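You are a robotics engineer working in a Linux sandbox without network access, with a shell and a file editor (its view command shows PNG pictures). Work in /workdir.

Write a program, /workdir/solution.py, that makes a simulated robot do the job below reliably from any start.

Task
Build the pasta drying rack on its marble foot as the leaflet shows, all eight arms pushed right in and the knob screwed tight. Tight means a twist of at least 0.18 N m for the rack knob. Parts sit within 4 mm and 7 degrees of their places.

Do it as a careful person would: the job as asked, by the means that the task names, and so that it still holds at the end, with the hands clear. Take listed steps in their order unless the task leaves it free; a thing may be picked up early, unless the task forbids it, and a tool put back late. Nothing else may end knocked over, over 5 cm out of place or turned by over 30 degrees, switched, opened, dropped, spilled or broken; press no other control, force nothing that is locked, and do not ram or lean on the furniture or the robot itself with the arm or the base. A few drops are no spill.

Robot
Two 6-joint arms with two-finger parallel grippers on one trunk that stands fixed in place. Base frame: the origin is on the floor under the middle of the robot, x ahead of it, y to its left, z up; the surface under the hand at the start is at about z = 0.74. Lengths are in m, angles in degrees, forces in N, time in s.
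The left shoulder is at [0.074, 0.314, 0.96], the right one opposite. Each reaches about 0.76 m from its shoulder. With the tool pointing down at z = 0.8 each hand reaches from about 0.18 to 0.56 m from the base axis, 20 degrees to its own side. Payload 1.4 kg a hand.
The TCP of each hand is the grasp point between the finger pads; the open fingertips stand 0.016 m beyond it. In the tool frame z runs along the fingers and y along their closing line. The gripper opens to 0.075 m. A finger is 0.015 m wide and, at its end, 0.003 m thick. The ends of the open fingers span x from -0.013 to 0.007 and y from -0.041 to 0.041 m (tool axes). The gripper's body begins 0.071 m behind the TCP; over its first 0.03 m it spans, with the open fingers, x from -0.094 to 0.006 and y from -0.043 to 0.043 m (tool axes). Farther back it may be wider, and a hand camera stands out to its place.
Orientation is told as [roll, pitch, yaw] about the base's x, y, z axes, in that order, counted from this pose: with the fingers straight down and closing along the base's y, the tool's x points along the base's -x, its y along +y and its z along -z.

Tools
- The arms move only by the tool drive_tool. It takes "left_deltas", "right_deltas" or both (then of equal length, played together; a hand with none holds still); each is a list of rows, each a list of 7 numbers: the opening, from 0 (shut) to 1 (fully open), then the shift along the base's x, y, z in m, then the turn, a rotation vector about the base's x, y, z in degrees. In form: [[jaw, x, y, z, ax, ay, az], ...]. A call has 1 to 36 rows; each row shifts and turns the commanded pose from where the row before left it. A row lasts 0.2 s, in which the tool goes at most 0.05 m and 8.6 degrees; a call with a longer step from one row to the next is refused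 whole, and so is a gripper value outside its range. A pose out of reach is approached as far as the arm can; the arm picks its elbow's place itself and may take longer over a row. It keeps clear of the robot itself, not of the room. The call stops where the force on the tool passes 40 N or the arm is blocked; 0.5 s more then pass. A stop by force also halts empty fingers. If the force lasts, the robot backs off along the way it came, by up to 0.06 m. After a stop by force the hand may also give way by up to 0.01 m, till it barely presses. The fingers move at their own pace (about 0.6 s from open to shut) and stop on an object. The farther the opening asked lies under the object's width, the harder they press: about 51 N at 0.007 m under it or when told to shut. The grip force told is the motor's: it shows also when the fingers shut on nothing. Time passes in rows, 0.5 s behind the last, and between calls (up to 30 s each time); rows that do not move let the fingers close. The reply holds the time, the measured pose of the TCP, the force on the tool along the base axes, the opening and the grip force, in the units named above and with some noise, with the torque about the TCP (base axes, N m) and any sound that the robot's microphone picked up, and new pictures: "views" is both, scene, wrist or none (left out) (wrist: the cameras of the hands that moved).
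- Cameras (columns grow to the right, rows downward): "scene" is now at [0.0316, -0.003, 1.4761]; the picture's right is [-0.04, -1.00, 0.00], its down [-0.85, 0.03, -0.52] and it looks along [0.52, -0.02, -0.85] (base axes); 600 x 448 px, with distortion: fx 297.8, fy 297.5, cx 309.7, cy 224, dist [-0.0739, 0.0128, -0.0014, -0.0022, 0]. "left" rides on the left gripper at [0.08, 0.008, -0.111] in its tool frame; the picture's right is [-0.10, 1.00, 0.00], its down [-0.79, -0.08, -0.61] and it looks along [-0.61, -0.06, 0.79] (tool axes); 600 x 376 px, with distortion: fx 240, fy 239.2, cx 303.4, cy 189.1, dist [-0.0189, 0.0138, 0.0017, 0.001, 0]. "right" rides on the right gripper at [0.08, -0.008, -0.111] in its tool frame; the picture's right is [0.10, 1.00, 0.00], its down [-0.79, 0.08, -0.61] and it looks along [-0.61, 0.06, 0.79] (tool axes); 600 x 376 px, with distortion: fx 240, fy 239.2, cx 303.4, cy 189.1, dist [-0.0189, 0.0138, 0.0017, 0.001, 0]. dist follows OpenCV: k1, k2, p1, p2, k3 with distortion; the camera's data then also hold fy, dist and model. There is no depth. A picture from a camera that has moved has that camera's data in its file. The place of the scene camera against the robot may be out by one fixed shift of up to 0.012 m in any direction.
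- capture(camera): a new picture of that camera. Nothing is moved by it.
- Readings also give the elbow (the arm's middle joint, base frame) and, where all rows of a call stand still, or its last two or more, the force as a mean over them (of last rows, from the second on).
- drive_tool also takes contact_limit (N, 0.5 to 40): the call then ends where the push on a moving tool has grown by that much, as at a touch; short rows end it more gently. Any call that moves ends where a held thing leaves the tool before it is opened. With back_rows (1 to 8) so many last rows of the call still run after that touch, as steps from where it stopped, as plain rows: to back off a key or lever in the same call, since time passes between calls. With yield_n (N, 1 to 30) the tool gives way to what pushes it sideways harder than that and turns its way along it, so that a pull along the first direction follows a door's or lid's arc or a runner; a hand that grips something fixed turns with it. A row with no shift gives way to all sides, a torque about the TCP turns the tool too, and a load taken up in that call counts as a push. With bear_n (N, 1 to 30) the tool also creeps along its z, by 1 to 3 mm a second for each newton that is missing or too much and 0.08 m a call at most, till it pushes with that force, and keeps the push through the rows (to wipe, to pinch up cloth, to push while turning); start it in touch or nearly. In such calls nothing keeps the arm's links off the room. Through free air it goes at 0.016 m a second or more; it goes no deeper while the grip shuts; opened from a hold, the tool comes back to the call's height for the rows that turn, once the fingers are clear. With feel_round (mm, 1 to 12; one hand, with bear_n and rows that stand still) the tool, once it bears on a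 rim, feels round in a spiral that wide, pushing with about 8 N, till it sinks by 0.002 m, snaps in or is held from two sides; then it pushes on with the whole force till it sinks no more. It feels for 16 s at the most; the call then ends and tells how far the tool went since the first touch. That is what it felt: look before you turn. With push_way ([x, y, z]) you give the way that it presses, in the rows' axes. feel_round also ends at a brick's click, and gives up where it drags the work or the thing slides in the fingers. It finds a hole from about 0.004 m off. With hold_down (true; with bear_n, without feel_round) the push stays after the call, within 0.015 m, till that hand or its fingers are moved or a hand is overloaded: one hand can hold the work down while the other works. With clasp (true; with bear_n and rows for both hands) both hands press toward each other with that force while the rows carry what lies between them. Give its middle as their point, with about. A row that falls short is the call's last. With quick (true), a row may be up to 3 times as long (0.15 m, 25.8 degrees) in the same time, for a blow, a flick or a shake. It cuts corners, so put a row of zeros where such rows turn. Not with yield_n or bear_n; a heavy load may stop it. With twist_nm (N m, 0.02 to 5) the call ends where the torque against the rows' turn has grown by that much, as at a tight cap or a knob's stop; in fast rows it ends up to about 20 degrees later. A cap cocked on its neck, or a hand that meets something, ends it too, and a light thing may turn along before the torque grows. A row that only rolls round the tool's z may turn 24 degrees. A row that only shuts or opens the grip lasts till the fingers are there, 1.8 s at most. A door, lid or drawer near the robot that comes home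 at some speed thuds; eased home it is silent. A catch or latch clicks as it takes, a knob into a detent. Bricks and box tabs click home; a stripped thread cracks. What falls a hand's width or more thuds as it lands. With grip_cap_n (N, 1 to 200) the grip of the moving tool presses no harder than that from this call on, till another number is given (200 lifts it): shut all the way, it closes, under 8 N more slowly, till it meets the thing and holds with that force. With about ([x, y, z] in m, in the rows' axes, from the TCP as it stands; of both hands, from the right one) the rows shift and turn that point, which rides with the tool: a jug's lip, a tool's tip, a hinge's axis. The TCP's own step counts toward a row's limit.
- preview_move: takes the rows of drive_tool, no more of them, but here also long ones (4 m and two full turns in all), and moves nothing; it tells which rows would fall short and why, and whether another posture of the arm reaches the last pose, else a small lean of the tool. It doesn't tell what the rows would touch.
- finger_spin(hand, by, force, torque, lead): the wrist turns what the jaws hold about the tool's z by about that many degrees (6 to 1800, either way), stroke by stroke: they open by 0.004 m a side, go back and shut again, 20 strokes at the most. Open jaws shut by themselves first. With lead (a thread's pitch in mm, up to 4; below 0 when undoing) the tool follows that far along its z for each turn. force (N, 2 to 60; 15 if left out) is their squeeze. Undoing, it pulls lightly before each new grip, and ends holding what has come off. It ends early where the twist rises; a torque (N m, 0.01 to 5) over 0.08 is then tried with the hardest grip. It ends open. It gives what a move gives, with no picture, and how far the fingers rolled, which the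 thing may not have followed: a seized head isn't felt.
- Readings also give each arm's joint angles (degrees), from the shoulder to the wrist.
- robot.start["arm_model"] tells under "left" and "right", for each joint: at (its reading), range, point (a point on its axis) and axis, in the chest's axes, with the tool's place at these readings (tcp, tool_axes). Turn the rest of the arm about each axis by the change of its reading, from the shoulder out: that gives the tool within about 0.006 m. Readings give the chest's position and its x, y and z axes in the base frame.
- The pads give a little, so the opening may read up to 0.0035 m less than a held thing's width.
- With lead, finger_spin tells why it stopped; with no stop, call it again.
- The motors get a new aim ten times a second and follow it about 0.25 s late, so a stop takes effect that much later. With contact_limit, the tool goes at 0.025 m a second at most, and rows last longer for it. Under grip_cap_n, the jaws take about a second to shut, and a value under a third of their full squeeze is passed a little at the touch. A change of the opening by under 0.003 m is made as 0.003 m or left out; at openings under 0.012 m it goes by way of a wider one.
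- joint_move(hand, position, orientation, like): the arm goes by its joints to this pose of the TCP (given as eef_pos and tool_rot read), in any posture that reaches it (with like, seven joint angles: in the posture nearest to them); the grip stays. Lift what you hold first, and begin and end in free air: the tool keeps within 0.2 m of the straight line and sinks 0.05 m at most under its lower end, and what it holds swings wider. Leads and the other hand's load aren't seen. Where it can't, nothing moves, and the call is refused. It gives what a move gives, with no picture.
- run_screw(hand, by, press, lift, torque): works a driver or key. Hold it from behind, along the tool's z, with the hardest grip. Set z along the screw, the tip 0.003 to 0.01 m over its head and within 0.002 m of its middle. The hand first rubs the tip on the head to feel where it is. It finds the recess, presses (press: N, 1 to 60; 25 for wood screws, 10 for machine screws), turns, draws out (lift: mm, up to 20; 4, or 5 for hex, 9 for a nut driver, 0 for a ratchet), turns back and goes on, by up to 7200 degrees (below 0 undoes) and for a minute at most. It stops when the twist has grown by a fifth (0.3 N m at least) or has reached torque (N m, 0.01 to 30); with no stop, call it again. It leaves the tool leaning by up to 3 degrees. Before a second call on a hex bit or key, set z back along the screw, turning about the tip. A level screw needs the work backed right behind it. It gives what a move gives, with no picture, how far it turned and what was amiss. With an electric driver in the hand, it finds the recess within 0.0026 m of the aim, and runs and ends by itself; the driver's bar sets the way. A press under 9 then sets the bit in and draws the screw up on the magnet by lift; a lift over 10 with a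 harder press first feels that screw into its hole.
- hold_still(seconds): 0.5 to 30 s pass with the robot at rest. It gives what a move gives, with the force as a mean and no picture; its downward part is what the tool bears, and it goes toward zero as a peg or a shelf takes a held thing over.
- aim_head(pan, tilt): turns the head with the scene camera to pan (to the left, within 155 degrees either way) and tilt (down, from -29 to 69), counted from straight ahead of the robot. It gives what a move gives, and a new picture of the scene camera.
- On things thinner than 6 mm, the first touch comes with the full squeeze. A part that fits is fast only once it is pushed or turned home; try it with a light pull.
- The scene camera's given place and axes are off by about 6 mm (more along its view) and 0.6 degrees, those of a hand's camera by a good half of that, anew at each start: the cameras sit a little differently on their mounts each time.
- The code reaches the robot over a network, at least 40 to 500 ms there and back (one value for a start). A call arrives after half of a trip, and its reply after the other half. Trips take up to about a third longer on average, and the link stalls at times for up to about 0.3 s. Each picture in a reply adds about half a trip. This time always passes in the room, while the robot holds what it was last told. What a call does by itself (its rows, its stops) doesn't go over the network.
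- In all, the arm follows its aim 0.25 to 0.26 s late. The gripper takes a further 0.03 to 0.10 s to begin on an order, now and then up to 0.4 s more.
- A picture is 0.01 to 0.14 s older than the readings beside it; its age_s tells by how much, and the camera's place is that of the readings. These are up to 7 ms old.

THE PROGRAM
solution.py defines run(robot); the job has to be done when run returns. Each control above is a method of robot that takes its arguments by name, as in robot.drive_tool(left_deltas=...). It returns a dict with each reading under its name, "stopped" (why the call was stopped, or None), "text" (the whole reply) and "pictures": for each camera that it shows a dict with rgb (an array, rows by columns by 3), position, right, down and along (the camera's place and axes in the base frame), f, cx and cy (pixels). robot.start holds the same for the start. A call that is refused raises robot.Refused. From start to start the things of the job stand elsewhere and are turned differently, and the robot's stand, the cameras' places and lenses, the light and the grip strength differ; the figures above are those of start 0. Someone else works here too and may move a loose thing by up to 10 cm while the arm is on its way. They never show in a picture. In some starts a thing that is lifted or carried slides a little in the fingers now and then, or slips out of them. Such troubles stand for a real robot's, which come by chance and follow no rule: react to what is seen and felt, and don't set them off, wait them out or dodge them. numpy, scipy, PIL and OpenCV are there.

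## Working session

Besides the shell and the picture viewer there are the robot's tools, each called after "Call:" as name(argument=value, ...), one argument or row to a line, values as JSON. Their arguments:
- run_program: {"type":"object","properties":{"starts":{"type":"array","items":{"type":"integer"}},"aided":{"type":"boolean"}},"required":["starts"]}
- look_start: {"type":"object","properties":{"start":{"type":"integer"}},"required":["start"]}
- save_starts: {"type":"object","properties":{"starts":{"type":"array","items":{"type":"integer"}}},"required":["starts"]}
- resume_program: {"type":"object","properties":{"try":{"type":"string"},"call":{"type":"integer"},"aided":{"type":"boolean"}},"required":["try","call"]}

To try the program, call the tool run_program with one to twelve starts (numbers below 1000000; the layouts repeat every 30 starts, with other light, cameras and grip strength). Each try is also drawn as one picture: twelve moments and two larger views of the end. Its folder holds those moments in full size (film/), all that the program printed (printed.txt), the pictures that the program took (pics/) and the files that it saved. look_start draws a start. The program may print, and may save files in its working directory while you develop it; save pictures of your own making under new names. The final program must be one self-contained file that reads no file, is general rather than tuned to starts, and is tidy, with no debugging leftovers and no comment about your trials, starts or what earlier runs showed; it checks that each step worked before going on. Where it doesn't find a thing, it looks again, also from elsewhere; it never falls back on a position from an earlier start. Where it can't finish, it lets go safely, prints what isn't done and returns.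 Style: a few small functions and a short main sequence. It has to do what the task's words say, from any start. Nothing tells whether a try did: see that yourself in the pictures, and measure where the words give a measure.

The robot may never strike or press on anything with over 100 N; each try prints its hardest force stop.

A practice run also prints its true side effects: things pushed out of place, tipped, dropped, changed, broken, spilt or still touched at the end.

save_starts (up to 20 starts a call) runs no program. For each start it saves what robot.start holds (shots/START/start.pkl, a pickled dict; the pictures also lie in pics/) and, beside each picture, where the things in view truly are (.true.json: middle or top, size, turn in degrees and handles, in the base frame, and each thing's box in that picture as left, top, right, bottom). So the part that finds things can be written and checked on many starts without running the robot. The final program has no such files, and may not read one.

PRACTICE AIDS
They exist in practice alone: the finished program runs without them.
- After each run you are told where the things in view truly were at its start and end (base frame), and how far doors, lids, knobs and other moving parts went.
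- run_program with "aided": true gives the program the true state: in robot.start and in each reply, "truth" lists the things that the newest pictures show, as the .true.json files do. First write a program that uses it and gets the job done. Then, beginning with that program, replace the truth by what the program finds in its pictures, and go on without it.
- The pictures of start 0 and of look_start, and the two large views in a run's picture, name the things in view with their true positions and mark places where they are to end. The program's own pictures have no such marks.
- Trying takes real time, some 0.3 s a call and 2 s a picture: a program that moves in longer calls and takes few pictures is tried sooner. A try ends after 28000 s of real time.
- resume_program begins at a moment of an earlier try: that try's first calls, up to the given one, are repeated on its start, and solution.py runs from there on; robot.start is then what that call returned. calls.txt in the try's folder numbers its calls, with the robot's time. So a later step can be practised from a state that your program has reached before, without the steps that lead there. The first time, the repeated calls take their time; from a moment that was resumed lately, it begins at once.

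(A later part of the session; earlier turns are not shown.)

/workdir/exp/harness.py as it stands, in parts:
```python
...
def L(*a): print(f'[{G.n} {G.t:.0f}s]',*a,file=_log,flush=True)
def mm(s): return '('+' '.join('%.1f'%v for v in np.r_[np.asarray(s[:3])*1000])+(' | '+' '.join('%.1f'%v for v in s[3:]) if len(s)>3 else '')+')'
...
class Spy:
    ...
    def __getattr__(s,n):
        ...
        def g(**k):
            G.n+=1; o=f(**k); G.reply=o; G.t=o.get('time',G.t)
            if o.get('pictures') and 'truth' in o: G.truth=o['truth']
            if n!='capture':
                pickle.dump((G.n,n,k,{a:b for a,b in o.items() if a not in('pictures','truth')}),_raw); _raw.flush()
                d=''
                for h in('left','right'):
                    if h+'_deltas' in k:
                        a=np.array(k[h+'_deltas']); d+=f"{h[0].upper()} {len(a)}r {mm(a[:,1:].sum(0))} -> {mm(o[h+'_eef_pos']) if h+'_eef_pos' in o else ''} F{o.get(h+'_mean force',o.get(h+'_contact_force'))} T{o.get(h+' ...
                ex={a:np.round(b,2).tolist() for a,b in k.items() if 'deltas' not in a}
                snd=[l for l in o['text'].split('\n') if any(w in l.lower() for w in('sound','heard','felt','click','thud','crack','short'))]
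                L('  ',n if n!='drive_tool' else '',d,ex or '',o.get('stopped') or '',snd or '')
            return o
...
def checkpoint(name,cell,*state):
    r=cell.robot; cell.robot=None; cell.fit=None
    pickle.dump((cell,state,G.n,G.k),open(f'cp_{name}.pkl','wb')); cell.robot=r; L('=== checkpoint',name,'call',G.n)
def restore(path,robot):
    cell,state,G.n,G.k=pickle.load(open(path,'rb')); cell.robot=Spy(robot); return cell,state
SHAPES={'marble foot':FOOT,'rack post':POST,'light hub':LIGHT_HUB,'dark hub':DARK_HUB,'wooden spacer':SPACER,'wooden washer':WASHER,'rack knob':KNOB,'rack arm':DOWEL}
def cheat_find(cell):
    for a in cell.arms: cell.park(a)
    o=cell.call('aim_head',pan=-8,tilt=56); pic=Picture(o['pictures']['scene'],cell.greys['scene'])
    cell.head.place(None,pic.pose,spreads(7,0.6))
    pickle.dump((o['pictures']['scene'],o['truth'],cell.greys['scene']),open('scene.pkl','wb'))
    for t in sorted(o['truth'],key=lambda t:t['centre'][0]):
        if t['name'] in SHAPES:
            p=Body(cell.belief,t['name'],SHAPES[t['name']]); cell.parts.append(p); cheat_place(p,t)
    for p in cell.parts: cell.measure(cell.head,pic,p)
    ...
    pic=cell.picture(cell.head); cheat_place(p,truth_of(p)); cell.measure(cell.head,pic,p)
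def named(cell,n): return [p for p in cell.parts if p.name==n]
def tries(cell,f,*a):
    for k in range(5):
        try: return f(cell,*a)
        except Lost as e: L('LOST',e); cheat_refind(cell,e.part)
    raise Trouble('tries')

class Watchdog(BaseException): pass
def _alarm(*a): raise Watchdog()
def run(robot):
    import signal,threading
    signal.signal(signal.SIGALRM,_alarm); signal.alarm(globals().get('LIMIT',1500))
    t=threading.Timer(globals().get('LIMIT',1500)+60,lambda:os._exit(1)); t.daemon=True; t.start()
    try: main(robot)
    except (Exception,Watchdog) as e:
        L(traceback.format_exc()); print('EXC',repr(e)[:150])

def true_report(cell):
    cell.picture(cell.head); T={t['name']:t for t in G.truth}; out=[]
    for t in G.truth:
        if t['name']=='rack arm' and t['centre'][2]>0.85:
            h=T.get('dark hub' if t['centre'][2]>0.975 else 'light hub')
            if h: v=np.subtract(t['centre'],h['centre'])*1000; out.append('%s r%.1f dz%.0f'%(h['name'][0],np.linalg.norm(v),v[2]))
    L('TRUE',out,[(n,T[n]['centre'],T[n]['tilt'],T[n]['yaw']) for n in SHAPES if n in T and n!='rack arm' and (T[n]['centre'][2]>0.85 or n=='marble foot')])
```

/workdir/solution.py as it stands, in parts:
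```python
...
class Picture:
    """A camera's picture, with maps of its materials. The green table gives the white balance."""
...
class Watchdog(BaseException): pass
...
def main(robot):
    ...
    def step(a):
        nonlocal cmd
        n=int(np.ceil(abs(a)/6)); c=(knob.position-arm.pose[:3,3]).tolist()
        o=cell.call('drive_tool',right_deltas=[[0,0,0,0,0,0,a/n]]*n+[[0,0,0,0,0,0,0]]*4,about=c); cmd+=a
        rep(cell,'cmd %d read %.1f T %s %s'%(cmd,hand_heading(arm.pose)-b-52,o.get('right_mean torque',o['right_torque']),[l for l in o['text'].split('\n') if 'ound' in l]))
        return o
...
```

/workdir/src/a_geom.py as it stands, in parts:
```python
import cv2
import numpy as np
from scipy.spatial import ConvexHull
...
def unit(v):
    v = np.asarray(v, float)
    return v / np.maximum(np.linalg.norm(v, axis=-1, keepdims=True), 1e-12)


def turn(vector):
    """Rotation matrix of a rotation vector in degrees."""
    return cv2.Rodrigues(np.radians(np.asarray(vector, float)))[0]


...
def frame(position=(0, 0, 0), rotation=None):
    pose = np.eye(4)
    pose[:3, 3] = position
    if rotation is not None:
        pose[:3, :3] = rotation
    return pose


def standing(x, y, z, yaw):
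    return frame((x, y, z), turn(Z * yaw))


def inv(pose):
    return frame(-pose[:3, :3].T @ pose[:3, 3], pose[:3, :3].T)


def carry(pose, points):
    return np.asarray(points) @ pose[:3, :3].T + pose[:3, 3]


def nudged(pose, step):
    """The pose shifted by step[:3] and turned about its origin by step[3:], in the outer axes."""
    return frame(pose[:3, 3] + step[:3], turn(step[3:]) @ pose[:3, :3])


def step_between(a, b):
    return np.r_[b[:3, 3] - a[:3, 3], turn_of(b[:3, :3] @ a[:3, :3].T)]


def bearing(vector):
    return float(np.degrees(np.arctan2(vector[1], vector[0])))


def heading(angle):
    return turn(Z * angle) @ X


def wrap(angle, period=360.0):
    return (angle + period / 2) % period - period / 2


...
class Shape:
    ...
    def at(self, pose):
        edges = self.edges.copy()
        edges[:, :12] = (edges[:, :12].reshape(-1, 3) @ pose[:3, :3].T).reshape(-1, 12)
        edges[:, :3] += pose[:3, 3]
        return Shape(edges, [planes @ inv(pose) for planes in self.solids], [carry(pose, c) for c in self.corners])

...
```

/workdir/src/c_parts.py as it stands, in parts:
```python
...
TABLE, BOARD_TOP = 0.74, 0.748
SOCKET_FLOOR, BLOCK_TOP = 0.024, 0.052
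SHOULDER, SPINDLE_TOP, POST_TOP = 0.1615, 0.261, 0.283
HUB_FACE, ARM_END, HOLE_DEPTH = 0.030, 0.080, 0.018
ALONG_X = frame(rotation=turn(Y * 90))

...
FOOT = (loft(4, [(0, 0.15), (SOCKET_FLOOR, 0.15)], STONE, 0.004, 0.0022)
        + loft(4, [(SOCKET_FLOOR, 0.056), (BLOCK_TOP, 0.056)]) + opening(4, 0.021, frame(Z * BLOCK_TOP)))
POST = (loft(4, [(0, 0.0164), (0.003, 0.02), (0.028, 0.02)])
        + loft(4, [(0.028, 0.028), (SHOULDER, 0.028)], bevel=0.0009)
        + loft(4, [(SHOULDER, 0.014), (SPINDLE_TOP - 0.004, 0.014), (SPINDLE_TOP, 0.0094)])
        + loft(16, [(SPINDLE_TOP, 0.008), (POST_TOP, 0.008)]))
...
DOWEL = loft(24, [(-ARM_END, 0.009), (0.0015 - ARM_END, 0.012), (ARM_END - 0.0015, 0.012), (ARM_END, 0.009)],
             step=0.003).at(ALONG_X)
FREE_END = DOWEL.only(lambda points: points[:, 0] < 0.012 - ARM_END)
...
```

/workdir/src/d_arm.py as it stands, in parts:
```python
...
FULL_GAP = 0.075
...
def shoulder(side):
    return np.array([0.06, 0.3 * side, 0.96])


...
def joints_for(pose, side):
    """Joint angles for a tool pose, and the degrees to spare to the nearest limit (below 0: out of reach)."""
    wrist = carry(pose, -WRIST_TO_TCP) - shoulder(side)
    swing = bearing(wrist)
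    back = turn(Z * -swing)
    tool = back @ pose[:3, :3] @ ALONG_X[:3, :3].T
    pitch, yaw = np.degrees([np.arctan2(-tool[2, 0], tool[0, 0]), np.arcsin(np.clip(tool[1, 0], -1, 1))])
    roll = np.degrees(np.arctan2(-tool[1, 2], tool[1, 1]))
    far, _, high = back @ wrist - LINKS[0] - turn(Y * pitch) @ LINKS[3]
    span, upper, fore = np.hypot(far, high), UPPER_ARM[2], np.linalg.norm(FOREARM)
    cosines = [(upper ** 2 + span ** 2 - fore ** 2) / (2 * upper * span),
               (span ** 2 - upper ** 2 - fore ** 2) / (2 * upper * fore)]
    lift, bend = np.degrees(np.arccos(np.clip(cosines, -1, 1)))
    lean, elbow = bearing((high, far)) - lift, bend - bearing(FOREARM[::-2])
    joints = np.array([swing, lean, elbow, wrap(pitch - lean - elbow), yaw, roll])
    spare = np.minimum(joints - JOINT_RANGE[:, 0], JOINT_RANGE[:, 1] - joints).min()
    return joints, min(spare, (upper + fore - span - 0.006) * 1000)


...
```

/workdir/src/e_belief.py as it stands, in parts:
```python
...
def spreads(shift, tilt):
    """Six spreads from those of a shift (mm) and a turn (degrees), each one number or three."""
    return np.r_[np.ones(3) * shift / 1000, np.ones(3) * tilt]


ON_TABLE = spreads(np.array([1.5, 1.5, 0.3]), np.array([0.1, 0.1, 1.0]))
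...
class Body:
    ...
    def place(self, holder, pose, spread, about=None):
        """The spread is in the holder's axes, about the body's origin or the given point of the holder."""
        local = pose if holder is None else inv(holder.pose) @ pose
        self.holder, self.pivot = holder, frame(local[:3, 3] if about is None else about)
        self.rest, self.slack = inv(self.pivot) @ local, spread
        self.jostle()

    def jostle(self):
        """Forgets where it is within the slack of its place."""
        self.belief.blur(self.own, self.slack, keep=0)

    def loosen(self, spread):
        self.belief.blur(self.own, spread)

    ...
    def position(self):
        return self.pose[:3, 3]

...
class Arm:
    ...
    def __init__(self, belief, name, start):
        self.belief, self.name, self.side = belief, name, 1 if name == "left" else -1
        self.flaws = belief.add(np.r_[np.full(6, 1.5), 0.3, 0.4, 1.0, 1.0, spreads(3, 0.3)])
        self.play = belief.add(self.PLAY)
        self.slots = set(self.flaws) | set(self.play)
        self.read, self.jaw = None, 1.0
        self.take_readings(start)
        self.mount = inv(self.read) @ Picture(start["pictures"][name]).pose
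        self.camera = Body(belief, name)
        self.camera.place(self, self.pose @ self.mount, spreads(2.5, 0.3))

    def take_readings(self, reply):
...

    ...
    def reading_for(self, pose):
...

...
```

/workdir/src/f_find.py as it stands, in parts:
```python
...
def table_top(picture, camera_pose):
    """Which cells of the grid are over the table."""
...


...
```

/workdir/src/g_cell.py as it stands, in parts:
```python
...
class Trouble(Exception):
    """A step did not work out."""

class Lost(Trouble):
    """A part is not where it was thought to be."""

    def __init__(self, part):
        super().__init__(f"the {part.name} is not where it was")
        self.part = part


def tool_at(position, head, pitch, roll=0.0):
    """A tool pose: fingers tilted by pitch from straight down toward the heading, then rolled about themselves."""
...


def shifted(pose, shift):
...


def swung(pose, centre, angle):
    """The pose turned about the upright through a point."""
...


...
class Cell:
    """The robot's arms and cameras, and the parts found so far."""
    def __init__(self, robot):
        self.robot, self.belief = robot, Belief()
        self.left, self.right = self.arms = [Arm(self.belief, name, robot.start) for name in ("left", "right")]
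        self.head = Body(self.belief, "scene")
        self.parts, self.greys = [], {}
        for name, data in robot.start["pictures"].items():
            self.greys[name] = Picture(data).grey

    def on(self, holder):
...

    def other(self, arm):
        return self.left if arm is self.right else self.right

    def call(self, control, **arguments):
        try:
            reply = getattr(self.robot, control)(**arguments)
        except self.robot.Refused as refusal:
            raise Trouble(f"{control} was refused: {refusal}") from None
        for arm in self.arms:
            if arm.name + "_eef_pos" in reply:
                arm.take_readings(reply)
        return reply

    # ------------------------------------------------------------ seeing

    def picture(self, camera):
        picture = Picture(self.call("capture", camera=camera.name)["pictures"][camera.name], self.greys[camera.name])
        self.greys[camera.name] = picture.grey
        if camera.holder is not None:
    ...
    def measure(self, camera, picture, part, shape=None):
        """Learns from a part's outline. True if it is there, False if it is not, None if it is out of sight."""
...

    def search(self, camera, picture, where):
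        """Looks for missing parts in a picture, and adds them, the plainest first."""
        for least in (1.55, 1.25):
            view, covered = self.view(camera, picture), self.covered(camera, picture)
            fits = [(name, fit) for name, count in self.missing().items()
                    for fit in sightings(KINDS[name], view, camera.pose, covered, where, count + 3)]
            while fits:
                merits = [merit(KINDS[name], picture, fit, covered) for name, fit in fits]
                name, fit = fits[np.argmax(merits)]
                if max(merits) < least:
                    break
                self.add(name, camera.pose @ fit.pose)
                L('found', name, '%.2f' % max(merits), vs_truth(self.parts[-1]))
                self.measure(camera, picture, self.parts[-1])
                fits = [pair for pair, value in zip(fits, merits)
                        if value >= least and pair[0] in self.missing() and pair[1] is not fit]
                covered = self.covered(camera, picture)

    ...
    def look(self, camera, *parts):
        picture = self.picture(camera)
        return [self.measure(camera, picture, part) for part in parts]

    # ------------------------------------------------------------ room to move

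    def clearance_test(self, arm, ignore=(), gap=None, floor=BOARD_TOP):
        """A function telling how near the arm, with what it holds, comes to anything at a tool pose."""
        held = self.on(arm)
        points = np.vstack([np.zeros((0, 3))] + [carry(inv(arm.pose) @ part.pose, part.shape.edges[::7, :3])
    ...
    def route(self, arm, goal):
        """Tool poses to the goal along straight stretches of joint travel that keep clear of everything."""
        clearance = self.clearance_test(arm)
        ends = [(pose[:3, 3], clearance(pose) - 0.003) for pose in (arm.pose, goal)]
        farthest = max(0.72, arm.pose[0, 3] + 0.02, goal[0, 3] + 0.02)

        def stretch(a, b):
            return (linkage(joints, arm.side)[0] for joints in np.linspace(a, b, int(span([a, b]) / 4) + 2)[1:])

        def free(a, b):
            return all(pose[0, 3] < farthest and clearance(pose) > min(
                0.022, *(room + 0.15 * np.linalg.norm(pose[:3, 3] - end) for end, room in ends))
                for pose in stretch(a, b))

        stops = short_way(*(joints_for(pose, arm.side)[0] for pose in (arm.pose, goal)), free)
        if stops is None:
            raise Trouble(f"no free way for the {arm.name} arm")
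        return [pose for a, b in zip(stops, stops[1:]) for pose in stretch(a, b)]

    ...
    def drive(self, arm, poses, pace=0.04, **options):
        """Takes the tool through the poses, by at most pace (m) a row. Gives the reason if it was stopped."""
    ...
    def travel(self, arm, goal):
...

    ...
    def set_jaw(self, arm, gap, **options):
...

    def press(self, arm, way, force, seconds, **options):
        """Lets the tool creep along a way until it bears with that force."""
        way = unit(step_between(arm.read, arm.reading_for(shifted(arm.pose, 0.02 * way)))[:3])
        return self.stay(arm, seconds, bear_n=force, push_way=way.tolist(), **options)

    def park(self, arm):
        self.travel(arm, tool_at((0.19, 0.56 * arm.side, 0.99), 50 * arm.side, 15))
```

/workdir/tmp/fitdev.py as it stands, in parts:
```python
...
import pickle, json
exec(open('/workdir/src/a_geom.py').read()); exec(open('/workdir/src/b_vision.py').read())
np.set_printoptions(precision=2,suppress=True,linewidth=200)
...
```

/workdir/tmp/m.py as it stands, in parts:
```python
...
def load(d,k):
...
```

```bash
cd /workdir && cp -r src src_old3 && cat > src/h_hand.py <<'E'
# ---------------------------------------------------------------- finding, taking and bringing things

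IN_HAND = spreads(np.array([1.2, 0.3, 1.2]), np.array([0.4, 1.5, 0.4]))
SLIDE = spreads(np.array([2.0, 0.0, 2.0]), np.array([0.0, 3.0, 0.0]))
LOOKOUTS = ((0.35, -0.45), (0.62, -0.4), (0.66, -0.1), (0.33, -0.12), (0.35, 0.3), (0.62, 0.35), (0.66, 0.05))


def bearing_from(arm, point):
    return bearing(point - shoulder(arm.side))


def yaw_of(part):
    return bearing(part.pose[:3, 0])


def hand_heading(pose):
    return bearing(pose[:3, 2] - pose[:3, 0])


def behind(pose, distance):
    return pose @ frame(-Z * distance)


def spare(arm, pose):
    return joints_for(arm.reading_for(pose), arm.side)[1]


def tool_for(arm, part, pose):
    """Where the tool must be for the part that it holds to be at that pose."""
    return pose @ inv(part.pose) @ arm.pose


def cheapest(cell, arm, options, ignore=(), gap=None, floor=BOARD_TOP, margin=0.002):
    """Of (cost, poses, choice) options, the choice whose poses are all in reach and have room, at least cost."""
    clearance, best = cell.clearance_test(arm, ignore, gap, floor), (np.inf, None)
    options = [(cost + cell.random.random() * 8 * cell.setbacks, poses, choice) for cost, poses, choice in options]
    for cost, poses, choice in sorted(options, key=lambda option: option[0]):
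        if cost >= best[0]:
            break
        if min(joints_for(pose, arm.side)[1] for pose in poses) > -8:
            reach = min(spare(arm, pose) for pose in poses)
            room = min(clearance(pose) for pose in poses) if reach > 2 else -1
            if room > -0.008:
                cost += 3 * max(0, 12 - reach) + 1e4 * max(0, margin - room) + 500 * max(0, margin + 0.012 - room)
                best = min(best, (cost, choice), key=lambda pair: pair[0])
    if best[1] is None:
        raise OutOfReach(f"the {arm.name} arm has no way to reach there")
    return best[1]


def glide(cell, arm, pose, pace=0.015):
    stopped = cell.drive(arm, [pose], pace)
    if stopped:
        raise Trouble(f"the {arm.name} arm was stopped: {stopped}")


def settle(cell, arm, goal, within=0.001):
    """Creeps to a goal, since the soft joints leave the tool a little off its command."""
    for share in (1.0, 0.7, 0.5, 0.5):
        miss = step_between(arm.pose, goal)
        if np.linalg.norm(miss[:3]) < within and np.linalg.norm(miss[3:]) < 700 * within:
            return
        glide(cell, arm, nudged(arm.pose, share * miss))


def watch(cell, arm, point, head, pitch, distance=0.14):
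    """Puts an idle hand where its camera sees the point from about that direction."""
    options = [(abs(swing) + abs(tilt) + 400 * far, [pose], pose)
               for swing in (0, -15, 15, -30, 30, -45, 45, -70, 70) for tilt in (0, -10, 10, -20, 20, 30)
               for far in (0, 0.03, 0.06) for pose in [behind(tool_at(point, head + swing, pitch + tilt), distance + far)]]
    arm.jaw = 1.0
    cell.travel(arm, cheapest(cell, arm, options, gap=FULL_GAP, margin=0.025))


def look_round(cell):
    """Has the cameras search the table for missing parts, from one place after another."""
    yield
    for arm in cell.arms:
        cell.park(arm)
    cell.take_stock(cell.head)
    yield
    for x, y in LOOKOUTS:
        arm, spot = cell.left if y > 0 else cell.right, np.array([x, y, TABLE])
        if arm.load is None:
            with suppress(OutOfReach):
                watch(cell, arm, spot, bearing_from(arm, spot), 25, 0.2)
                cell.take_stock(arm.camera)
                yield


def find(cell, arm, name):
    """A loose part of that name, just seen from close by."""
    for _ in look_round(cell):
        for part in cell.loose(name)[:3]:
            middle = carry(part.pose, part.shape.edges[:, :3].mean(0))
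            watch(cell, arm, middle, bearing_from(arm, middle), 25, 0.22 if part.shape in (FOOT, POST) else 0.13)
            known = [other for other in cell.loose(name) if other is not part]
            cell.take_stock(arm.camera, part)
            for found in cell.loose(name):
                if found not in known and np.linalg.norm(found.position - part.position) < 0.2:
                    return found
    raise Trouble(f"the {name} was not found")


def close_in(cell, arm, part, grip, gap):
    """Brings the open fingers around a part, looking on the way."""
    arm.jaw = gap / FULL_GAP
    cell.travel(arm, behind(part.pose @ grip, 0.08))
    for distance in (0.04, 0.003):
        cell.confirm([arm.camera], part)
        glide(cell, arm, behind(part.pose @ grip, distance))
    settle(cell, arm, part.pose @ grip, 0.0015)


def shut_on(cell, arm, part, grip, width):
    """Shuts the fingers on a part, which they centre and square between them."""
    off = step_between(np.eye(4), inv(arm.pose) @ part.pose @ grip) * [1, 0, 1, 0, 1, 0]
    cell.set_jaw(arm, 0.0)
    if abs(arm.gap - width) > 0.004:
        cell.set_jaw(arm, min(width + 0.015, FULL_GAP))
        raise Lost(part)
    part.place(arm, arm.pose @ nudged(np.eye(4), off) @ inv(grip), IN_HAND, about=(0, 0, 0))
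    arm.load, arm.width = part, width


def take(cell, arm, name, grips_of, width, gap):
    """Picks up a part of that name by the best of its (cost, tool pose) grips, unless the hand holds it already."""
    if arm.load is None:
        part = find(cell, arm, name)
        floor = np.clip(part.shape.at(part.pose).edges[:, 2].min(), TABLE, BOARD_TOP)
        options = [(cost, [behind(pose, back) for back in (0, 0.03, 0.08)], pose) for cost, pose in grips_of(part)]
        grip = inv(part.pose) @ cheapest(cell, arm, options, [part], gap, floor)
        close_in(cell, arm, part, grip, gap)
        shut_on(cell, arm, part, grip, width)
        cell.drive(arm, [shifted(arm.pose, Z * 0.025), behind(shifted(arm.pose, Z * 0.04), 0.03)], 0.012)
        cell.look(arm.camera, part)
    return arm.load


def hold_in_view(cell, cameras, part, *targets):
    """Measures a carried part, which may have slid in the fingers, and what it is brought to."""
    part.loosen(SLIDE)
    seen = np.array([cell.look(camera, *targets, part) for camera in cameras]) == 1
    if not seen[:, -1].any():
        part.loosen(4 * SLIDE)
        cell.confirm(cameras, part)
    if not seen[:, :-1].any():
        raise Lost(targets[0])


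def line_up(cell, arm, part, target, seat, lift, cameras, within):
    """Holds a part that far short of its seat on the target, until the cameras agree that it is in line."""
    for _ in range(4):
        settle(cell, arm, shifted(tool_for(arm, part, target.pose @ seat), lift), within)
        for camera in cameras:
            cell.look(camera, target, part)
        miss = step_between(part.pose, shifted(target.pose @ seat, lift))
        aside, askew = np.linalg.norm(np.cross(miss[:3], unit(lift))), np.linalg.norm(miss[3:])
        L('line up', mm(miss))
        if aside < within and askew < 1.2:
            return
    if aside > 0.002 or askew > 3:
        raise Trouble(f"the {part.name} could not be lined up")


def release(cell, arm, holder, pose, spread, gap, about=None):
    """Opens the fingers, and notes where the part should come to rest."""
    arm.load.place(holder, pose, spread, about)
    arm.load = None
    cell.set_jaw(arm, gap)


def draw_back(cell, arm, back, up):
    glide(cell, arm, shifted(arm.pose, up * Z - back * heading(hand_heading(arm.pose))))
E
cat > src/i_job.py <<'E'
# ---------------------------------------------------------------- foot and post

IN_SOCKET = spreads(0.4, np.array([0.6, 0.6, 2.5]))
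ON_POST = spreads(np.array([0.5, 0.5, 0.8]), np.array([1.8, 1.8, 3.0]))
IN_HOLE = spreads(0.7, 1.5)
UPWARD = spreads(np.array([0, 0, 3.0]), 0)


def learn_arms(cell):
    """Finds the parts, and learns the arms' flaws from pictures of the foot in different postures."""
    for arm in cell.arms:
        cell.park(arm)
    cell.survey()
    for arm in cell.arms:
        foot = find(cell, arm, "marble foot")
        for swing, pitch, roll, distance in ((0, 45, 0, 0.17), (40, 60, 30, 0.14), (-40, 60, -30, 0.14),
                                             (0, 75, 0, 0.28), (-25, 30, 50, 0.13), (25, 35, -50, 0.2)):
            centre = foot.position + Z * BLOCK_TOP
            pose = behind(tool_at(centre, bearing_from(arm, centre) + swing, pitch, roll), distance)
            if spare(arm, pose) > 4 and cell.clearance_test(arm)(pose) > 0.02:
                cell.travel(arm, pose)
                cell.confirm([arm.camera], foot)
        cell.park(arm)
    cell.take_stock(cell.head)


def choose_site(cell):
    """A free place between the two boards where both hands can work."""
    left = np.median([part.position[1] for part in cell.loose("rack arm")] or [0.28])
    right = np.median([part.position[1] for part in cell.loose("rack post")] or [-0.3])
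    others = np.vstack([part.shape.at(part.pose).edges[:, :3] for part in cell.loose() if part.shape is not FOOT])

    def cost(site):
        room = cdist([site], others).min()
        return np.hypot(site[1] - (left + right - 0.05) / 2, np.hypot(site[0] - 0.06, site[1] + 0.3) - 0.47) + 3 * max(
            0, 0.13 - room)
    return min((np.array([x, y, TABLE]) for x in np.arange(0.38, 0.58, 0.01) for y in np.arange(-0.2, 0.1, 0.01)), key=cost)


def place_foot(cell):
    """Slides the foot to its site, square to the right arm."""
    if cell.site is None:
        cell.site = choose_site(cell)
    arm = cell.left if cell.right.load or (cell.loose("marble foot") or [cell.right])[0].pose[1, 3] > 0.05 else cell.right
    foot = find(cell, arm, "marble foot")
    angle, options = wrap(bearing_from(cell.right, cell.site) - yaw_of(foot), 90), []
    for head in yaw_of(foot) + np.arange(0, 360, 90):
        for pitch in (25, 35, 45, 52):
            start = tool_at(foot.position + Z * 0.046, head, pitch)
            end = tool_at(cell.site + Z * 0.046, head + angle, pitch)
            options.append((pitch / 5, [start, shifted(start, Z * 0.07), end, shifted(end, Z * 0.07)], start))
    grip = inv(foot.pose) @ cheapest(cell, arm, options, [foot], FULL_GAP)
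    close_in(cell, arm, foot, grip, FULL_GAP)
    shut_on(cell, arm, foot, grip, 0.056)
    cell.look(arm.camera, foot)
    glide(cell, arm, shifted(swung(arm.pose, foot.position, angle), (cell.site - foot.position) * [1, 1, 0]), 0.012)
    release(cell, arm, None, standing(*foot.position[:2], TABLE, yaw_of(foot)), 2 * ON_TABLE, FULL_GAP)
    draw_back(cell, arm, 0, 0.07)
    cell.confirm([arm.camera], foot)
    if np.linalg.norm(foot.position - cell.site) > 0.03:
        raise Trouble("the foot did not come along")
    cell.rack = {"marble foot": foot}


def best_seat(cell, arm, part, base, height, period, lifts):
    """The upright pose on a base, turned as the fit allows, that suits the holding hand best."""
    options = []
    for angle in range(0, 360, period):
        seat = standing(0, 0, height, angle)
        tool = tool_for(arm, part, base.pose @ seat)
        cost = abs(wrap(hand_heading(tool) - bearing_from(arm, base.position))) / 3
        options.append((cost, [shifted(tool, Z * up) for up in lifts], seat))
    return cheapest(cell, arm, options, cell.parts)


def above_seat(part, base, seat):
    return (inv(base.pose @ seat) @ part.pose)[2, 3]


def post_grips(post):
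    return [(abs(along - 0.125) * 1000 + 2 * pitch,
             tool_at(carry(post.pose, Z * along) + Z * 0.001, bearing(post.pose[:3, 2]), pitch))
            for along in (0.11, 0.118, 0.125, 0.135) for pitch in (-7, -3, 2)]


def fit_post(cell):
    """Sets the post's tenon into the socket, and lets it slide home between loose fingers."""
    if not cell.rack:
        place_foot(cell)
    arm, eye, foot = cell.right, cell.left.camera, cell.rack["marble foot"]
    post = take(cell, arm, "rack post", post_grips, 0.028, 0.042)
    seat = best_seat(cell, arm, post, foot, SOCKET_FLOOR, 90, (0, 0.06))
    cell.travel(arm, shifted(tool_for(arm, post, foot.pose @ seat), Z * 0.06))
    watch(cell, cell.left, foot.position + Z * 0.085, hand_heading(arm.pose) - 90, 40)
    hold_in_view(cell, [eye, arm.camera], post, foot)
    line_up(cell, arm, post, foot, seat, Z * 0.034, [eye], 0.001)
    glide(cell, arm, shifted(tool_for(arm, post, foot.pose @ seat), Z * 0.018), 0.004)
    hold_in_view(cell, [eye], post, foot)
    L('to go', mm(step_between(post.pose, foot.pose @ seat)))
    if above_seat(post, foot, seat) > BLOCK_TOP - SOCKET_FLOOR - 0.002:
        raise Trouble("the post did not enter the socket")
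    release(cell, arm, foot, foot.pose @ seat, IN_SOCKET, 0.036)
    cell.set_jaw(arm, 0.06)
    draw_back(cell, arm, 0.06, 0.03)
    confirm_seated(cell, post, foot, seat)


def confirm_seated(cell, part, base, seat):
    part.loosen(UPWARD)
    cell.confirm([cell.left.camera, cell.right.camera], part, base)
    L('seated', mm(step_between(part.pose, base.pose @ seat)))
    if above_seat(part, base, seat) > 0.0025:
        raise Trouble(f"the {part.name} is not down on its seat")
    cell.rack[part.name] = part


# ---------------------------------------------------------------- hubs, spacer, washer and knob

# height of its middle on the post, degrees after which its fit repeats, width, height of the pads over its middle
RINGS = {"light hub": (SHOULDER + 0.015, 90, 0.06, 0.005), "wooden spacer": (SHOULDER + 0.05, 30, 0.034, 0.008),
         "dark hub": (SHOULDER + 0.085, 90, 0.06, 0.005), "wooden washer": (SHOULDER + 0.104, 30, 0.044, 0.001),
         "rack knob": (SHOULDER + 0.123, 10, 0.034, 0.0)}


def ring_grips(part):
    """Grips from behind and above; flatter ones, with the fingertips only, reach farther."""
    _, period, _, pads = RINGS[part.name]
    holes = 45 * (part.name == "dark hub")
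    return [(cost + 2000 * up + 6 * (period == 90 and angle % 90 != holes),
             behind(part.pose @ tool_at(Z * (pads + up), angle, pitch), back))
            for angle in range(0, 360, 45 if period == 90 else 15) for up in (0, 0.003)
            for cost, pitch, back in ((0, 48, 0.006), (6, 42, 0.006), (5, 53, 0.006), (20, 34, 0.005), (25, 56, 0.012),
                                      (50, 56, 0.018))]


def bring_over_post(cell, name):
    """Takes a part and holds it in line with the post, just over its stud. Gives it and its seat on the post."""
    arm, eye, post = cell.right, cell.left.camera, cell.rack["rack post"]
    height, period, width, _ = RINGS[name]
    part = take(cell, arm, name, ring_grips, width, min(width + 0.018, FULL_GAP))
    over = POST_TOP - part.shape.edges[:, 2].min() - height
    seat = best_seat(cell, arm, part, post, height, period, (min(over, 0.03), over + 0.02))
    cell.travel(arm, shifted(tool_for(arm, part, post.pose @ seat), Z * (over + 0.02)))
    watch(cell, cell.left, carry(post.pose, Z * (POST_TOP - 0.02)), hand_heading(arm.pose) - 90, 65)
    hold_in_view(cell, [eye, arm.camera], part, *(below for below in cell.rack.values() if below.shape is not FOOT))
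    line_up(cell, arm, part, post, seat, Z * (over + 0.004), [eye, arm.camera], 0.0006)
    return part, seat


def slip_on(cell, name):
    """Leads a ring down the post as far as the hand has room, and lets it go."""
    arm, post = cell.right, cell.rack["rack post"]
    part, seat = bring_over_post(cell, name)
    clearance, seated = cell.clearance_test(arm, [part]), tool_for(arm, part, post.pose @ seat)
    lowest = next((up for up in np.arange(0.001, 0.06, 0.002) if clearance(shifted(seated, Z * up)) > 0.002), 0.06)
    if name == "wooden washer":
        lowest = min(lowest, 0.008)
    cell.drive(arm, [shifted(seated, Z * lowest)], 0.006, contact_limit=14)
    part.loosen(SLIDE)
    cell.look(cell.left.camera, post, part)
    L('lowest', lowest, 'to go', mm(step_between(part.pose, post.pose @ seat)))
    if above_seat(part, post, seat) > lowest + 0.007:
        raise Trouble(f"the {name} did not go over the post")
    release(cell, arm, post, post.pose @ seat, ON_POST, min(arm.width + 0.02, FULL_GAP))
    draw_back(cell, arm, 0.05, 0.03)
    confirm_seated(cell, part, post, seat)


def set_knob(cell):
    """Sets the knob onto the stud."""
    arm, post = cell.right, cell.rack["rack post"]
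    knob, seat = bring_over_post(cell, "rack knob")
    start = shifted(seat, Z * 0.008)
    glide(cell, arm, shifted(tool_for(arm, knob, post.pose @ start), -Z * 0.002), 0.002)
    knob.loosen(SLIDE)
    cell.look(cell.left.camera, post, knob)
    L('to go', mm(step_between(knob.pose, post.pose @ start)))
    if above_seat(knob, post, start) > 0.003:
        raise Trouble("the knob did not go onto the stud")
    release(cell, arm, post, post.pose @ start, spreads(0.5, 1.0), 0.045)
    draw_back(cell, arm, 0.05, 0.03)
    cell.confirm([cell.left.camera, arm.camera], knob, post)
    cell.rack[knob.name] = knob


def tighten_knob(cell):
    """Turns the knob stroke by stroke, until two strokes in a row end against its twist."""
    arm, post, knob = cell.right, cell.rack["rack post"], cell.rack["rack knob"]
    middle, stops = bearing_from(arm, post.position), 0

    def grip(head):
        return behind(tool_at(knob.position - Z * 0.001, head, 48), 0.004)
    close_in(cell, arm, knob, inv(knob.pose) @ grip(middle), 0.045)
    for _ in range(40):
        cell.drive(arm, [grip(head) for head in np.linspace(hand_heading(arm.pose), middle + 50, 15)], 0.045)
        cell.set_jaw(arm, 0.0)
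        if abs(arm.gap - 0.034) > 0.004:
            raise Lost(knob)
        stopped = cell.drive(arm, [grip(head) for head in np.linspace(middle + 50, middle - 50, 45 if stops else 22)[1:]],
                             0.045, twist_nm=0.3)
        turned = middle + 50 - hand_heading(arm.pose)
        L('stroke', round(turned), stopped, G.reply['right_torque'])
        stops = stops + 1 if stopped and "torque" in stopped else 0
        cell.set_jaw(arm, 0.045)
        knob.rest = shifted(knob.rest, -Z * min(THREAD_PITCH * turned / 360, knob_gap(cell) + 0.0005))
        if stops >= 2 and turned < 25:
            break
    draw_back(cell, arm, 0.05, 0.03)
    knob.loosen(UPWARD)
    cell.confirm([cell.left.camera, arm.camera], knob, cell.rack["dark hub"], cell.rack["wooden washer"])
    L('knob gap', knob_gap(cell))
    if stops < 2 or knob_gap(cell) > 0.002:
        raise Trouble("the knob is not tight")


def knob_gap(cell):
    return above_seat(cell.rack["rack knob"], cell.rack["wooden washer"], frame(Z * 0.019))


# ---------------------------------------------------------------- the arms

DROOP = frame(X * 0.07, turn(Y * -3)) @ frame(-X * 0.07)


def holes_of(hub):
    """The seats of a hub's four arms; their x runs into the holes."""
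    skew = 45 if hub.name == "dark hub" else 0
    return [standing(0, 0, 0, skew + 90 * k) @ frame(X * (HUB_FACE + ARM_END - HOLE_DEPTH), turn(Z * 180))
            for k in range(4)]


def dowel_in(cell, hub, seat):
    return next((part for part in cell.on(hub) if np.linalg.norm(part.position - carry(hub.pose, seat[:3, 3])) < 0.04), None)


def dowel_grips(dowel):
    """Grips behind the middle, from either end."""
    return [(abs(pitch - 45) + abs(lean) / 2 + 2000 * up,
             behind(frame(dowel.position - 0.025 * tip, turn(tip * lean)) @ tool_at(Z * up, bearing(tip), pitch), 0.005))
            for tip in (dowel.pose[:3, 0], -dowel.pose[:3, 0]) for pitch in (38, 45, 50)
            for lean in range(-30, 31, 10) for up in (0, 0.002)]


def take_dowel(cell):
    """Takes a dowel, and counts its x toward the fingertips and its z upward from them."""
    arm = cell.left
    dowel = take(cell, arm, "rack arm", dowel_grips, 0.012, 0.026)
    tip = dowel.pose[:3, 0] * np.sign(dowel.pose[:3, 0] @ arm.pose[:3, 2])
    up = unit(np.cross(tip, arm.pose[:3, 1]))
    dowel.rest = dowel.rest @ frame(rotation=dowel.pose[:3, :3].T @ np.c_[tip, np.cross(up, tip), up])
    return dowel


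def turn_rack(cell, last, angle):
    """Turns the rack by its top, by a stroke that ends with the hand at about that heading."""
    arm, foot = cell.right, cell.rack["marble foot"]
    handle = cell.rack.get("dark hub", cell.rack["rack post"])
    height, gap = (SPINDLE_TOP - 0.016, 0.04) if handle.shape is POST else (0.009, FULL_GAP)
    flats = 90 * round((last - min(angle, 90) - yaw_of(handle)) / 90)
    close_in(cell, arm, handle, behind(tool_at(Z * height, flats, 48), 0.004), gap)
    cell.set_jaw(arm, 0.0)
    angle, start, centre = min(angle, 97), arm.pose, foot.position
    home = np.clip(cell.site - centre, -0.015, 0.015) * [1, 1, 0]
    cell.drive(arm, [shifted(swung(start, centre, share * (angle + 5)), share * home)
                     for share in np.linspace(0, 1, int(abs(angle) / 5.5) + 2)[1:]], 0.034)
    cell.drive(arm, [swung(arm.pose, centre, -3)])
    angle = wrap(hand_heading(arm.pose) - hand_heading(start)) - 2
    foot.place(None, standing(*(centre + home)[:2], TABLE, yaw_of(foot) + angle), ON_TABLE * [4, 4, 0.4, 0.8, 0.8, 4])
    for part in cell.on(foot):
        part.jostle()
    cell.set_jaw(arm, gap)
    glide(cell, arm, behind(arm.pose, 0.05))


def present(cell, hub, seats):
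    """Turns the nearest of these holes toward the left hand, and has the right hand watch it. Gives its seat."""
    dark = hub.name == "dark hub"
    last = bearing_from(cell.right, cell.site) + (50 if dark else 42)
    way = last - (135 if dark else 90)
    for _ in range(5):
        angle, seat = min((((way - bearing((hub.pose @ seat)[:3, 0]) + 20) % 360 - 20, seat) for seat in seats),
                          key=lambda pair: pair[0])
        if abs(angle) < 14:
            break
        turn_rack(cell, last, angle)
    head = bearing((hub.pose @ seat)[:3, 0])
    cell.right.jaw = 1.0
    cell.travel(cell.right, behind(tool_at(hub.position + Z * 0.045 - 0.02 * heading(head), head + 90, 48), 0.06))
    cell.confirm([cell.right.camera], hub, cell.rack["rack post"], cell.rack["marble foot"])
    return seat


def short_by(dowel, hub, seat):
    """How far a dowel is from the bottom of its hole."""
    return -(inv(hub.pose @ seat) @ dowel.pose)[0, 3]


def gauge(cell, camera, picture, dowel, seat):
    """Measures how deep a dowel sits, by its free end."""
    dowel.loosen(np.r_[0.003 * np.abs(seat[:3, 0]), 0, 0, 0])
    return [cell.measure(camera, picture, dowel, shape) for shape in (FREE_END, DOWEL)]


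def push_home(cell, hub, dowel, seat):
    """Pushes the held dowel in, so far that the rack's play is taken up, and lets go."""
    arm, eye = cell.left, cell.right.camera
    way = (hub.pose @ seat)[:3, 0]
    glide(cell, arm, shifted(tool_for(arm, dowel, hub.pose @ seat), way * 0.008), 0.003)
    L('pushed', short_by(dowel, hub, seat))
    release(cell, arm, hub, hub.pose @ seat @ DROOP, IN_HOLE, 0.03, about=carry(seat, X * 0.07))
    glide(cell, arm, behind(arm.pose, 0.06))
    for part in cell.rack.values():
        part.loosen(0.5 * part.slack)
    picture = cell.picture(eye)
    cell.measure(eye, picture, hub)
    seen = gauge(cell, eye, picture, dowel, seat) + cell.look(arm.camera, hub, dowel)[1:]
    L('in', mm(-(inv(hub.pose @ seat) @ dowel.pose)[:3, 3]))
    if not any(seen):
        cell.parts.remove(dowel)
        raise Lost(dowel)


def fit_dowel(cell, hub, seats):
    arm, eye = cell.left, cell.right.camera
    dowel = take_dowel(cell)
    seat = present(cell, hub, seats)
    way = (hub.pose @ seat)[:3, 0]
    cell.travel(arm, shifted(tool_for(arm, dowel, hub.pose @ seat), Z * 0.03 - way * 0.06))
    hold_in_view(cell, [arm.camera, eye], dowel, cell.rack["marble foot"], cell.rack["rack post"], hub)
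    line_up(cell, arm, dowel, hub, seat, -way * 0.025, [arm.camera, eye], 0.0013)
    push_home(cell, hub, dowel, seat)


def push_again(cell, hub, seats):
    arm, seat = cell.left, present(cell, hub, seats)
    dowel, grip = dowel_in(cell, hub, seat), behind(tool_at(-0.025 * X, 0, 45), 0.005)
    close_in(cell, arm, dowel, grip, 0.03)
    shut_on(cell, arm, dowel, grip, 0.012)
    cell.look(arm.camera, dowel)
    push_home(cell, hub, dowel, seat)


def fit_arms(cell, name):
    """Fills the holes of a hub, and pushes again on any arm that stands out."""
    hub = cell.rack[name]
    for _ in range(10):
        dowels = [(dowel_in(cell, hub, seat), seat) for seat in holes_of(hub)]
        short = [seat for dowel, seat in dowels if dowel and short_by(dowel, hub, seat) > 0.0016]
        empty = [seat for dowel, seat in dowels if dowel is None]
        if short and cell.left.load is None:
            push_again(cell, hub, short)
        elif empty:
            fit_dowel(cell, hub, empty)
        else:
            return
    raise Trouble(f"not all arms are right in the {name}")


def check_arms(cell):
    """Looks at the whole rack from above, and sees to any arm that is not right in."""
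    for arm in cell.arms:
        cell.park(arm)
    picture = cell.picture(cell.head)
    for part in cell.rack.values():
        cell.measure(cell.head, picture, part)
    for name in ("light hub", "dark hub"):
        hub = cell.rack[name]
        for seat in holes_of(hub):
            dowel = dowel_in(cell, hub, seat)
            if dowel and gauge(cell, cell.head, picture, dowel, seat) == [False, False]:
                cell.parts.remove(dowel)
            L('check', dowel and round(1000 * short_by(dowel, hub, seat), 1))
    for name in ("light hub", "dark hub"):
        fit_arms(cell, name)
E
cat > src/j_main.py <<'E'
# ---------------------------------------------------------------- the job

STEPS = (("finding the parts", learn_arms), ("placing the foot", place_foot), ("the post", fit_post),
         ("the light hub", slip_on, "light hub"), ("the lower arms", fit_arms, "light hub"),
         ("the spacer", slip_on, "wooden spacer"), ("the dark hub", slip_on, "dark hub"),
         ("the upper arms", fit_arms, "dark hub"), ("the washer", slip_on, "wooden washer"),
         ("the knob", set_knob), ("tightening the knob", tighten_knob), ("the last check of the arms", check_arms))


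def back_off(cell, arm):
    """Frees a hand from whatever it is near, keeping what it carries."""
    if arm.load is None and arm.jaw == 0:
        cell.set_jaw(arm, min(arm.gap + 0.015, FULL_GAP))
    clearance = cell.clearance_test(arm)
    if clearance(arm.pose) < 0.02:
        ways = [behind(arm.pose, 0.05), shifted(arm.pose, Z * 0.05),
                shifted(arm.pose, -0.05 * heading(hand_heading(arm.pose)))]
        cell.drive(arm, [max(ways, key=lambda pose: clearance(pose) + min(spare(arm, pose), 0))], 0.012)


def persist(cell, step, *arguments):
    """Does a step, beginning it anew after a setback."""
    for cell.setbacks in range(7):
        try:
            return step(cell, *arguments)
        except Trouble as trouble:
            L('TROUBLE', repr(trouble), [f.name for f in traceback.extract_tb(trouble.__traceback__)][1:])
            reason = str(trouble)
            if isinstance(trouble, Lost) and list(cell.rack.values()) == [trouble.part]:
                cell.rack = {}
        for arm in cell.arms:
            with suppress(Trouble):
                back_off(cell, arm)
    raise Trouble(reason)


def clear_hands(cell):
    for arm in cell.arms:
        with suppress(Trouble):
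            back_off(cell, arm)
            cell.park(arm)


def run(robot):
    cell = Cell(robot)
    for index, (_, step, *arguments) in enumerate(STEPS):
        try:
            persist(cell, step, *arguments)
        except Trouble as trouble:
            print(f"Stopped: {trouble}. Not done:", ", ".join(title for title, *_ in STEPS[index:]))
            break
    else:
        print("The rack is built: all eight arms are in and the knob is tight.")
    clear_hands(cell)
E
python3 - <<'E'
def sub(f,a,b):
    s=open(f).read(); assert s.count(a)==1,(f,a,s.count(a)); open(f,'w').write(s.replace(a,b))
sub('src/a_geom.py','import cv2\n','from contextlib import suppress\n\nimport cv2\n')
sub('src/c_parts.py','ALONG_X = frame(','THREAD_PITCH = 0.00125\nALONG_X = frame(')
sub('src/d_arm.py','span - 0.006','span - 0.002')
sub('src/e_belief.py','self.read, self.jaw = None, 1.0\n','self.read, self.jaw, self.load, self.width = None, 1.0, None, 0.0\n')
g='src/g_cell.py'
sub(g,'class Lost(Trouble):','class OutOfReach(Trouble):\n    """An arm cannot get to where it should."""\n\n\nclass Lost(Trouble):')
sub(g,'raise Trouble(f"no free way','raise OutOfReach(f"no free way')
sub(g,'''        self.parts, self.greys = [], {}
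''','''        self.parts, self.rack, self.greys = [], {}, {}
        self.table = self.site = None
        self.random, self.setbacks = np.random.default_rng(0), 0
''')
sub(g,'''    def other(self, arm):''','''    def loose(self, name=None):
        """The parts that lie about, the nearest first."""
        return sorted((part for part in self.parts if part.holder is None and name in (None, part.name)),
                      key=lambda part: part.position[0])

    def other(self, arm):''')
sub(g,'''                arm.take_readings(reply)
        return reply
''','''                arm.take_readings(reply)
        for arm in self.arms:
            if arm.load and arm.gap < arm.width - 0.005:
                part, arm.load = arm.load, None
                self.parts.remove(part)
                raise Lost(part)
        return reply
''')
sub(g,'''    def search(self, camera, picture, where):''','''    def survey(self):
        """Turns the head to the table, and finds the table and the parts on it."""
        reply = self.call("aim_head", pan=-8, tilt=56)
        picture = Picture(reply["pictures"]["scene"], self.greys["scene"])
        self.head.place(None, picture.pose, spreads(7, 0.6))
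        self.table = table_top(picture, picture.pose)
        self.search(self.head, picture)

    def take_stock(self, camera, doubted=None):
        """Measures the loose parts in view and looks for missing ones. A doubted part is sought anew unless it is plain."""
        picture = self.picture(camera)
        for part in sorted(self.loose(), key=lambda part: part.shape is not FOOT):
            if part is doubted and (part.name.endswith("hub") or not self.measure(camera, picture, part)):
                self.parts.remove(part)
            elif part is not doubted:
                self.measure(camera, picture, part)
        self.search(camera, picture)

    def search(self, camera, picture):''')
sub(g,'covered, where, count + 3)','covered, self.table, count + 3)')
sub(g,'''        return [self.measure(camera, picture, part) for part in parts]
''','''        return [self.measure(camera, picture, part) for part in parts]

    def confirm(self, cameras, part, *others):
        """Makes sure that at least one of the cameras sees a part where it should be."""
        if not any([self.look(camera, *others, part)[-1] for camera in cameras]):
            raise Lost(part)
''')
s=open(g).read(); a=s.index('    def press(self'); b=s.index('    def park(self'); open(g,'w').write(s[:a]+s[b:])
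sub(g,'''        self.travel(arm, tool_at((0.19, 0.56 * arm.side, 0.99), 50 * arm.side, 15))''','''        aside = tool_at((0.19, 0.56 * arm.side, 0.99), 50 * arm.side, 15)
        if np.linalg.norm(step_between(arm.pose, aside)[:3]) > 0.03:
            self.travel(arm, aside)''')
h='exp/harness.py'
s=open(h).read(); a=s.index('def cheat_find'); b=s.index('def named'); s=s[:a]+s[b:]; a=s.index('def tries'); b=s.index('class Watchdog'); s=s[:a]+s[b:]
s=s.replace("def run(robot):","real_run=run\ndef run(robot):").replace("if o.get('pictures') and 'truth' in o","if o.get('pictures') and o.get('truth')")
s=s.replace("cell.robot=Spy(robot); return cell,state","cell.robot=Spy(robot)\n    for p in cell.parts: p.shape=SHAPES[p.name]\n    return cell,state")
s+='''
def steps(cell,first=0,last=99):
    for i,(title,step,*a) in enumerate(STEPS):
        if first<=i<=last:
            L('=== step',i,title); persist(cell,step,*a); checkpoint(str(i),cell)
    clear_hands(cell); true_report(cell); print('done')
'''
open(h,'w').write(s)
open('exp/full.py','w').write("LIMIT=3000\ndef main(robot): steps(Cell(Spy(robot)))\n")
E
cat build.py; python3 build.py exp/harness.py exp/full.py && python3 -m pyflakes solution.py 2>&1 | head
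```

```text
"""build.py [experiment.py]: joins src/*.py (and a practice harness) into solution.py"""
import glob,sys
s='\n\n'.join(open(f).read() for f in sorted(glob.glob('/workdir/src/[a-z]_*.py')))
for f in sys.argv[1:]: s+='\n\n'+open(f).read()
open('/workdir/solution.py','w').write(s); compile(s,'s','exec')
python3.13: No module named pyflakes
```

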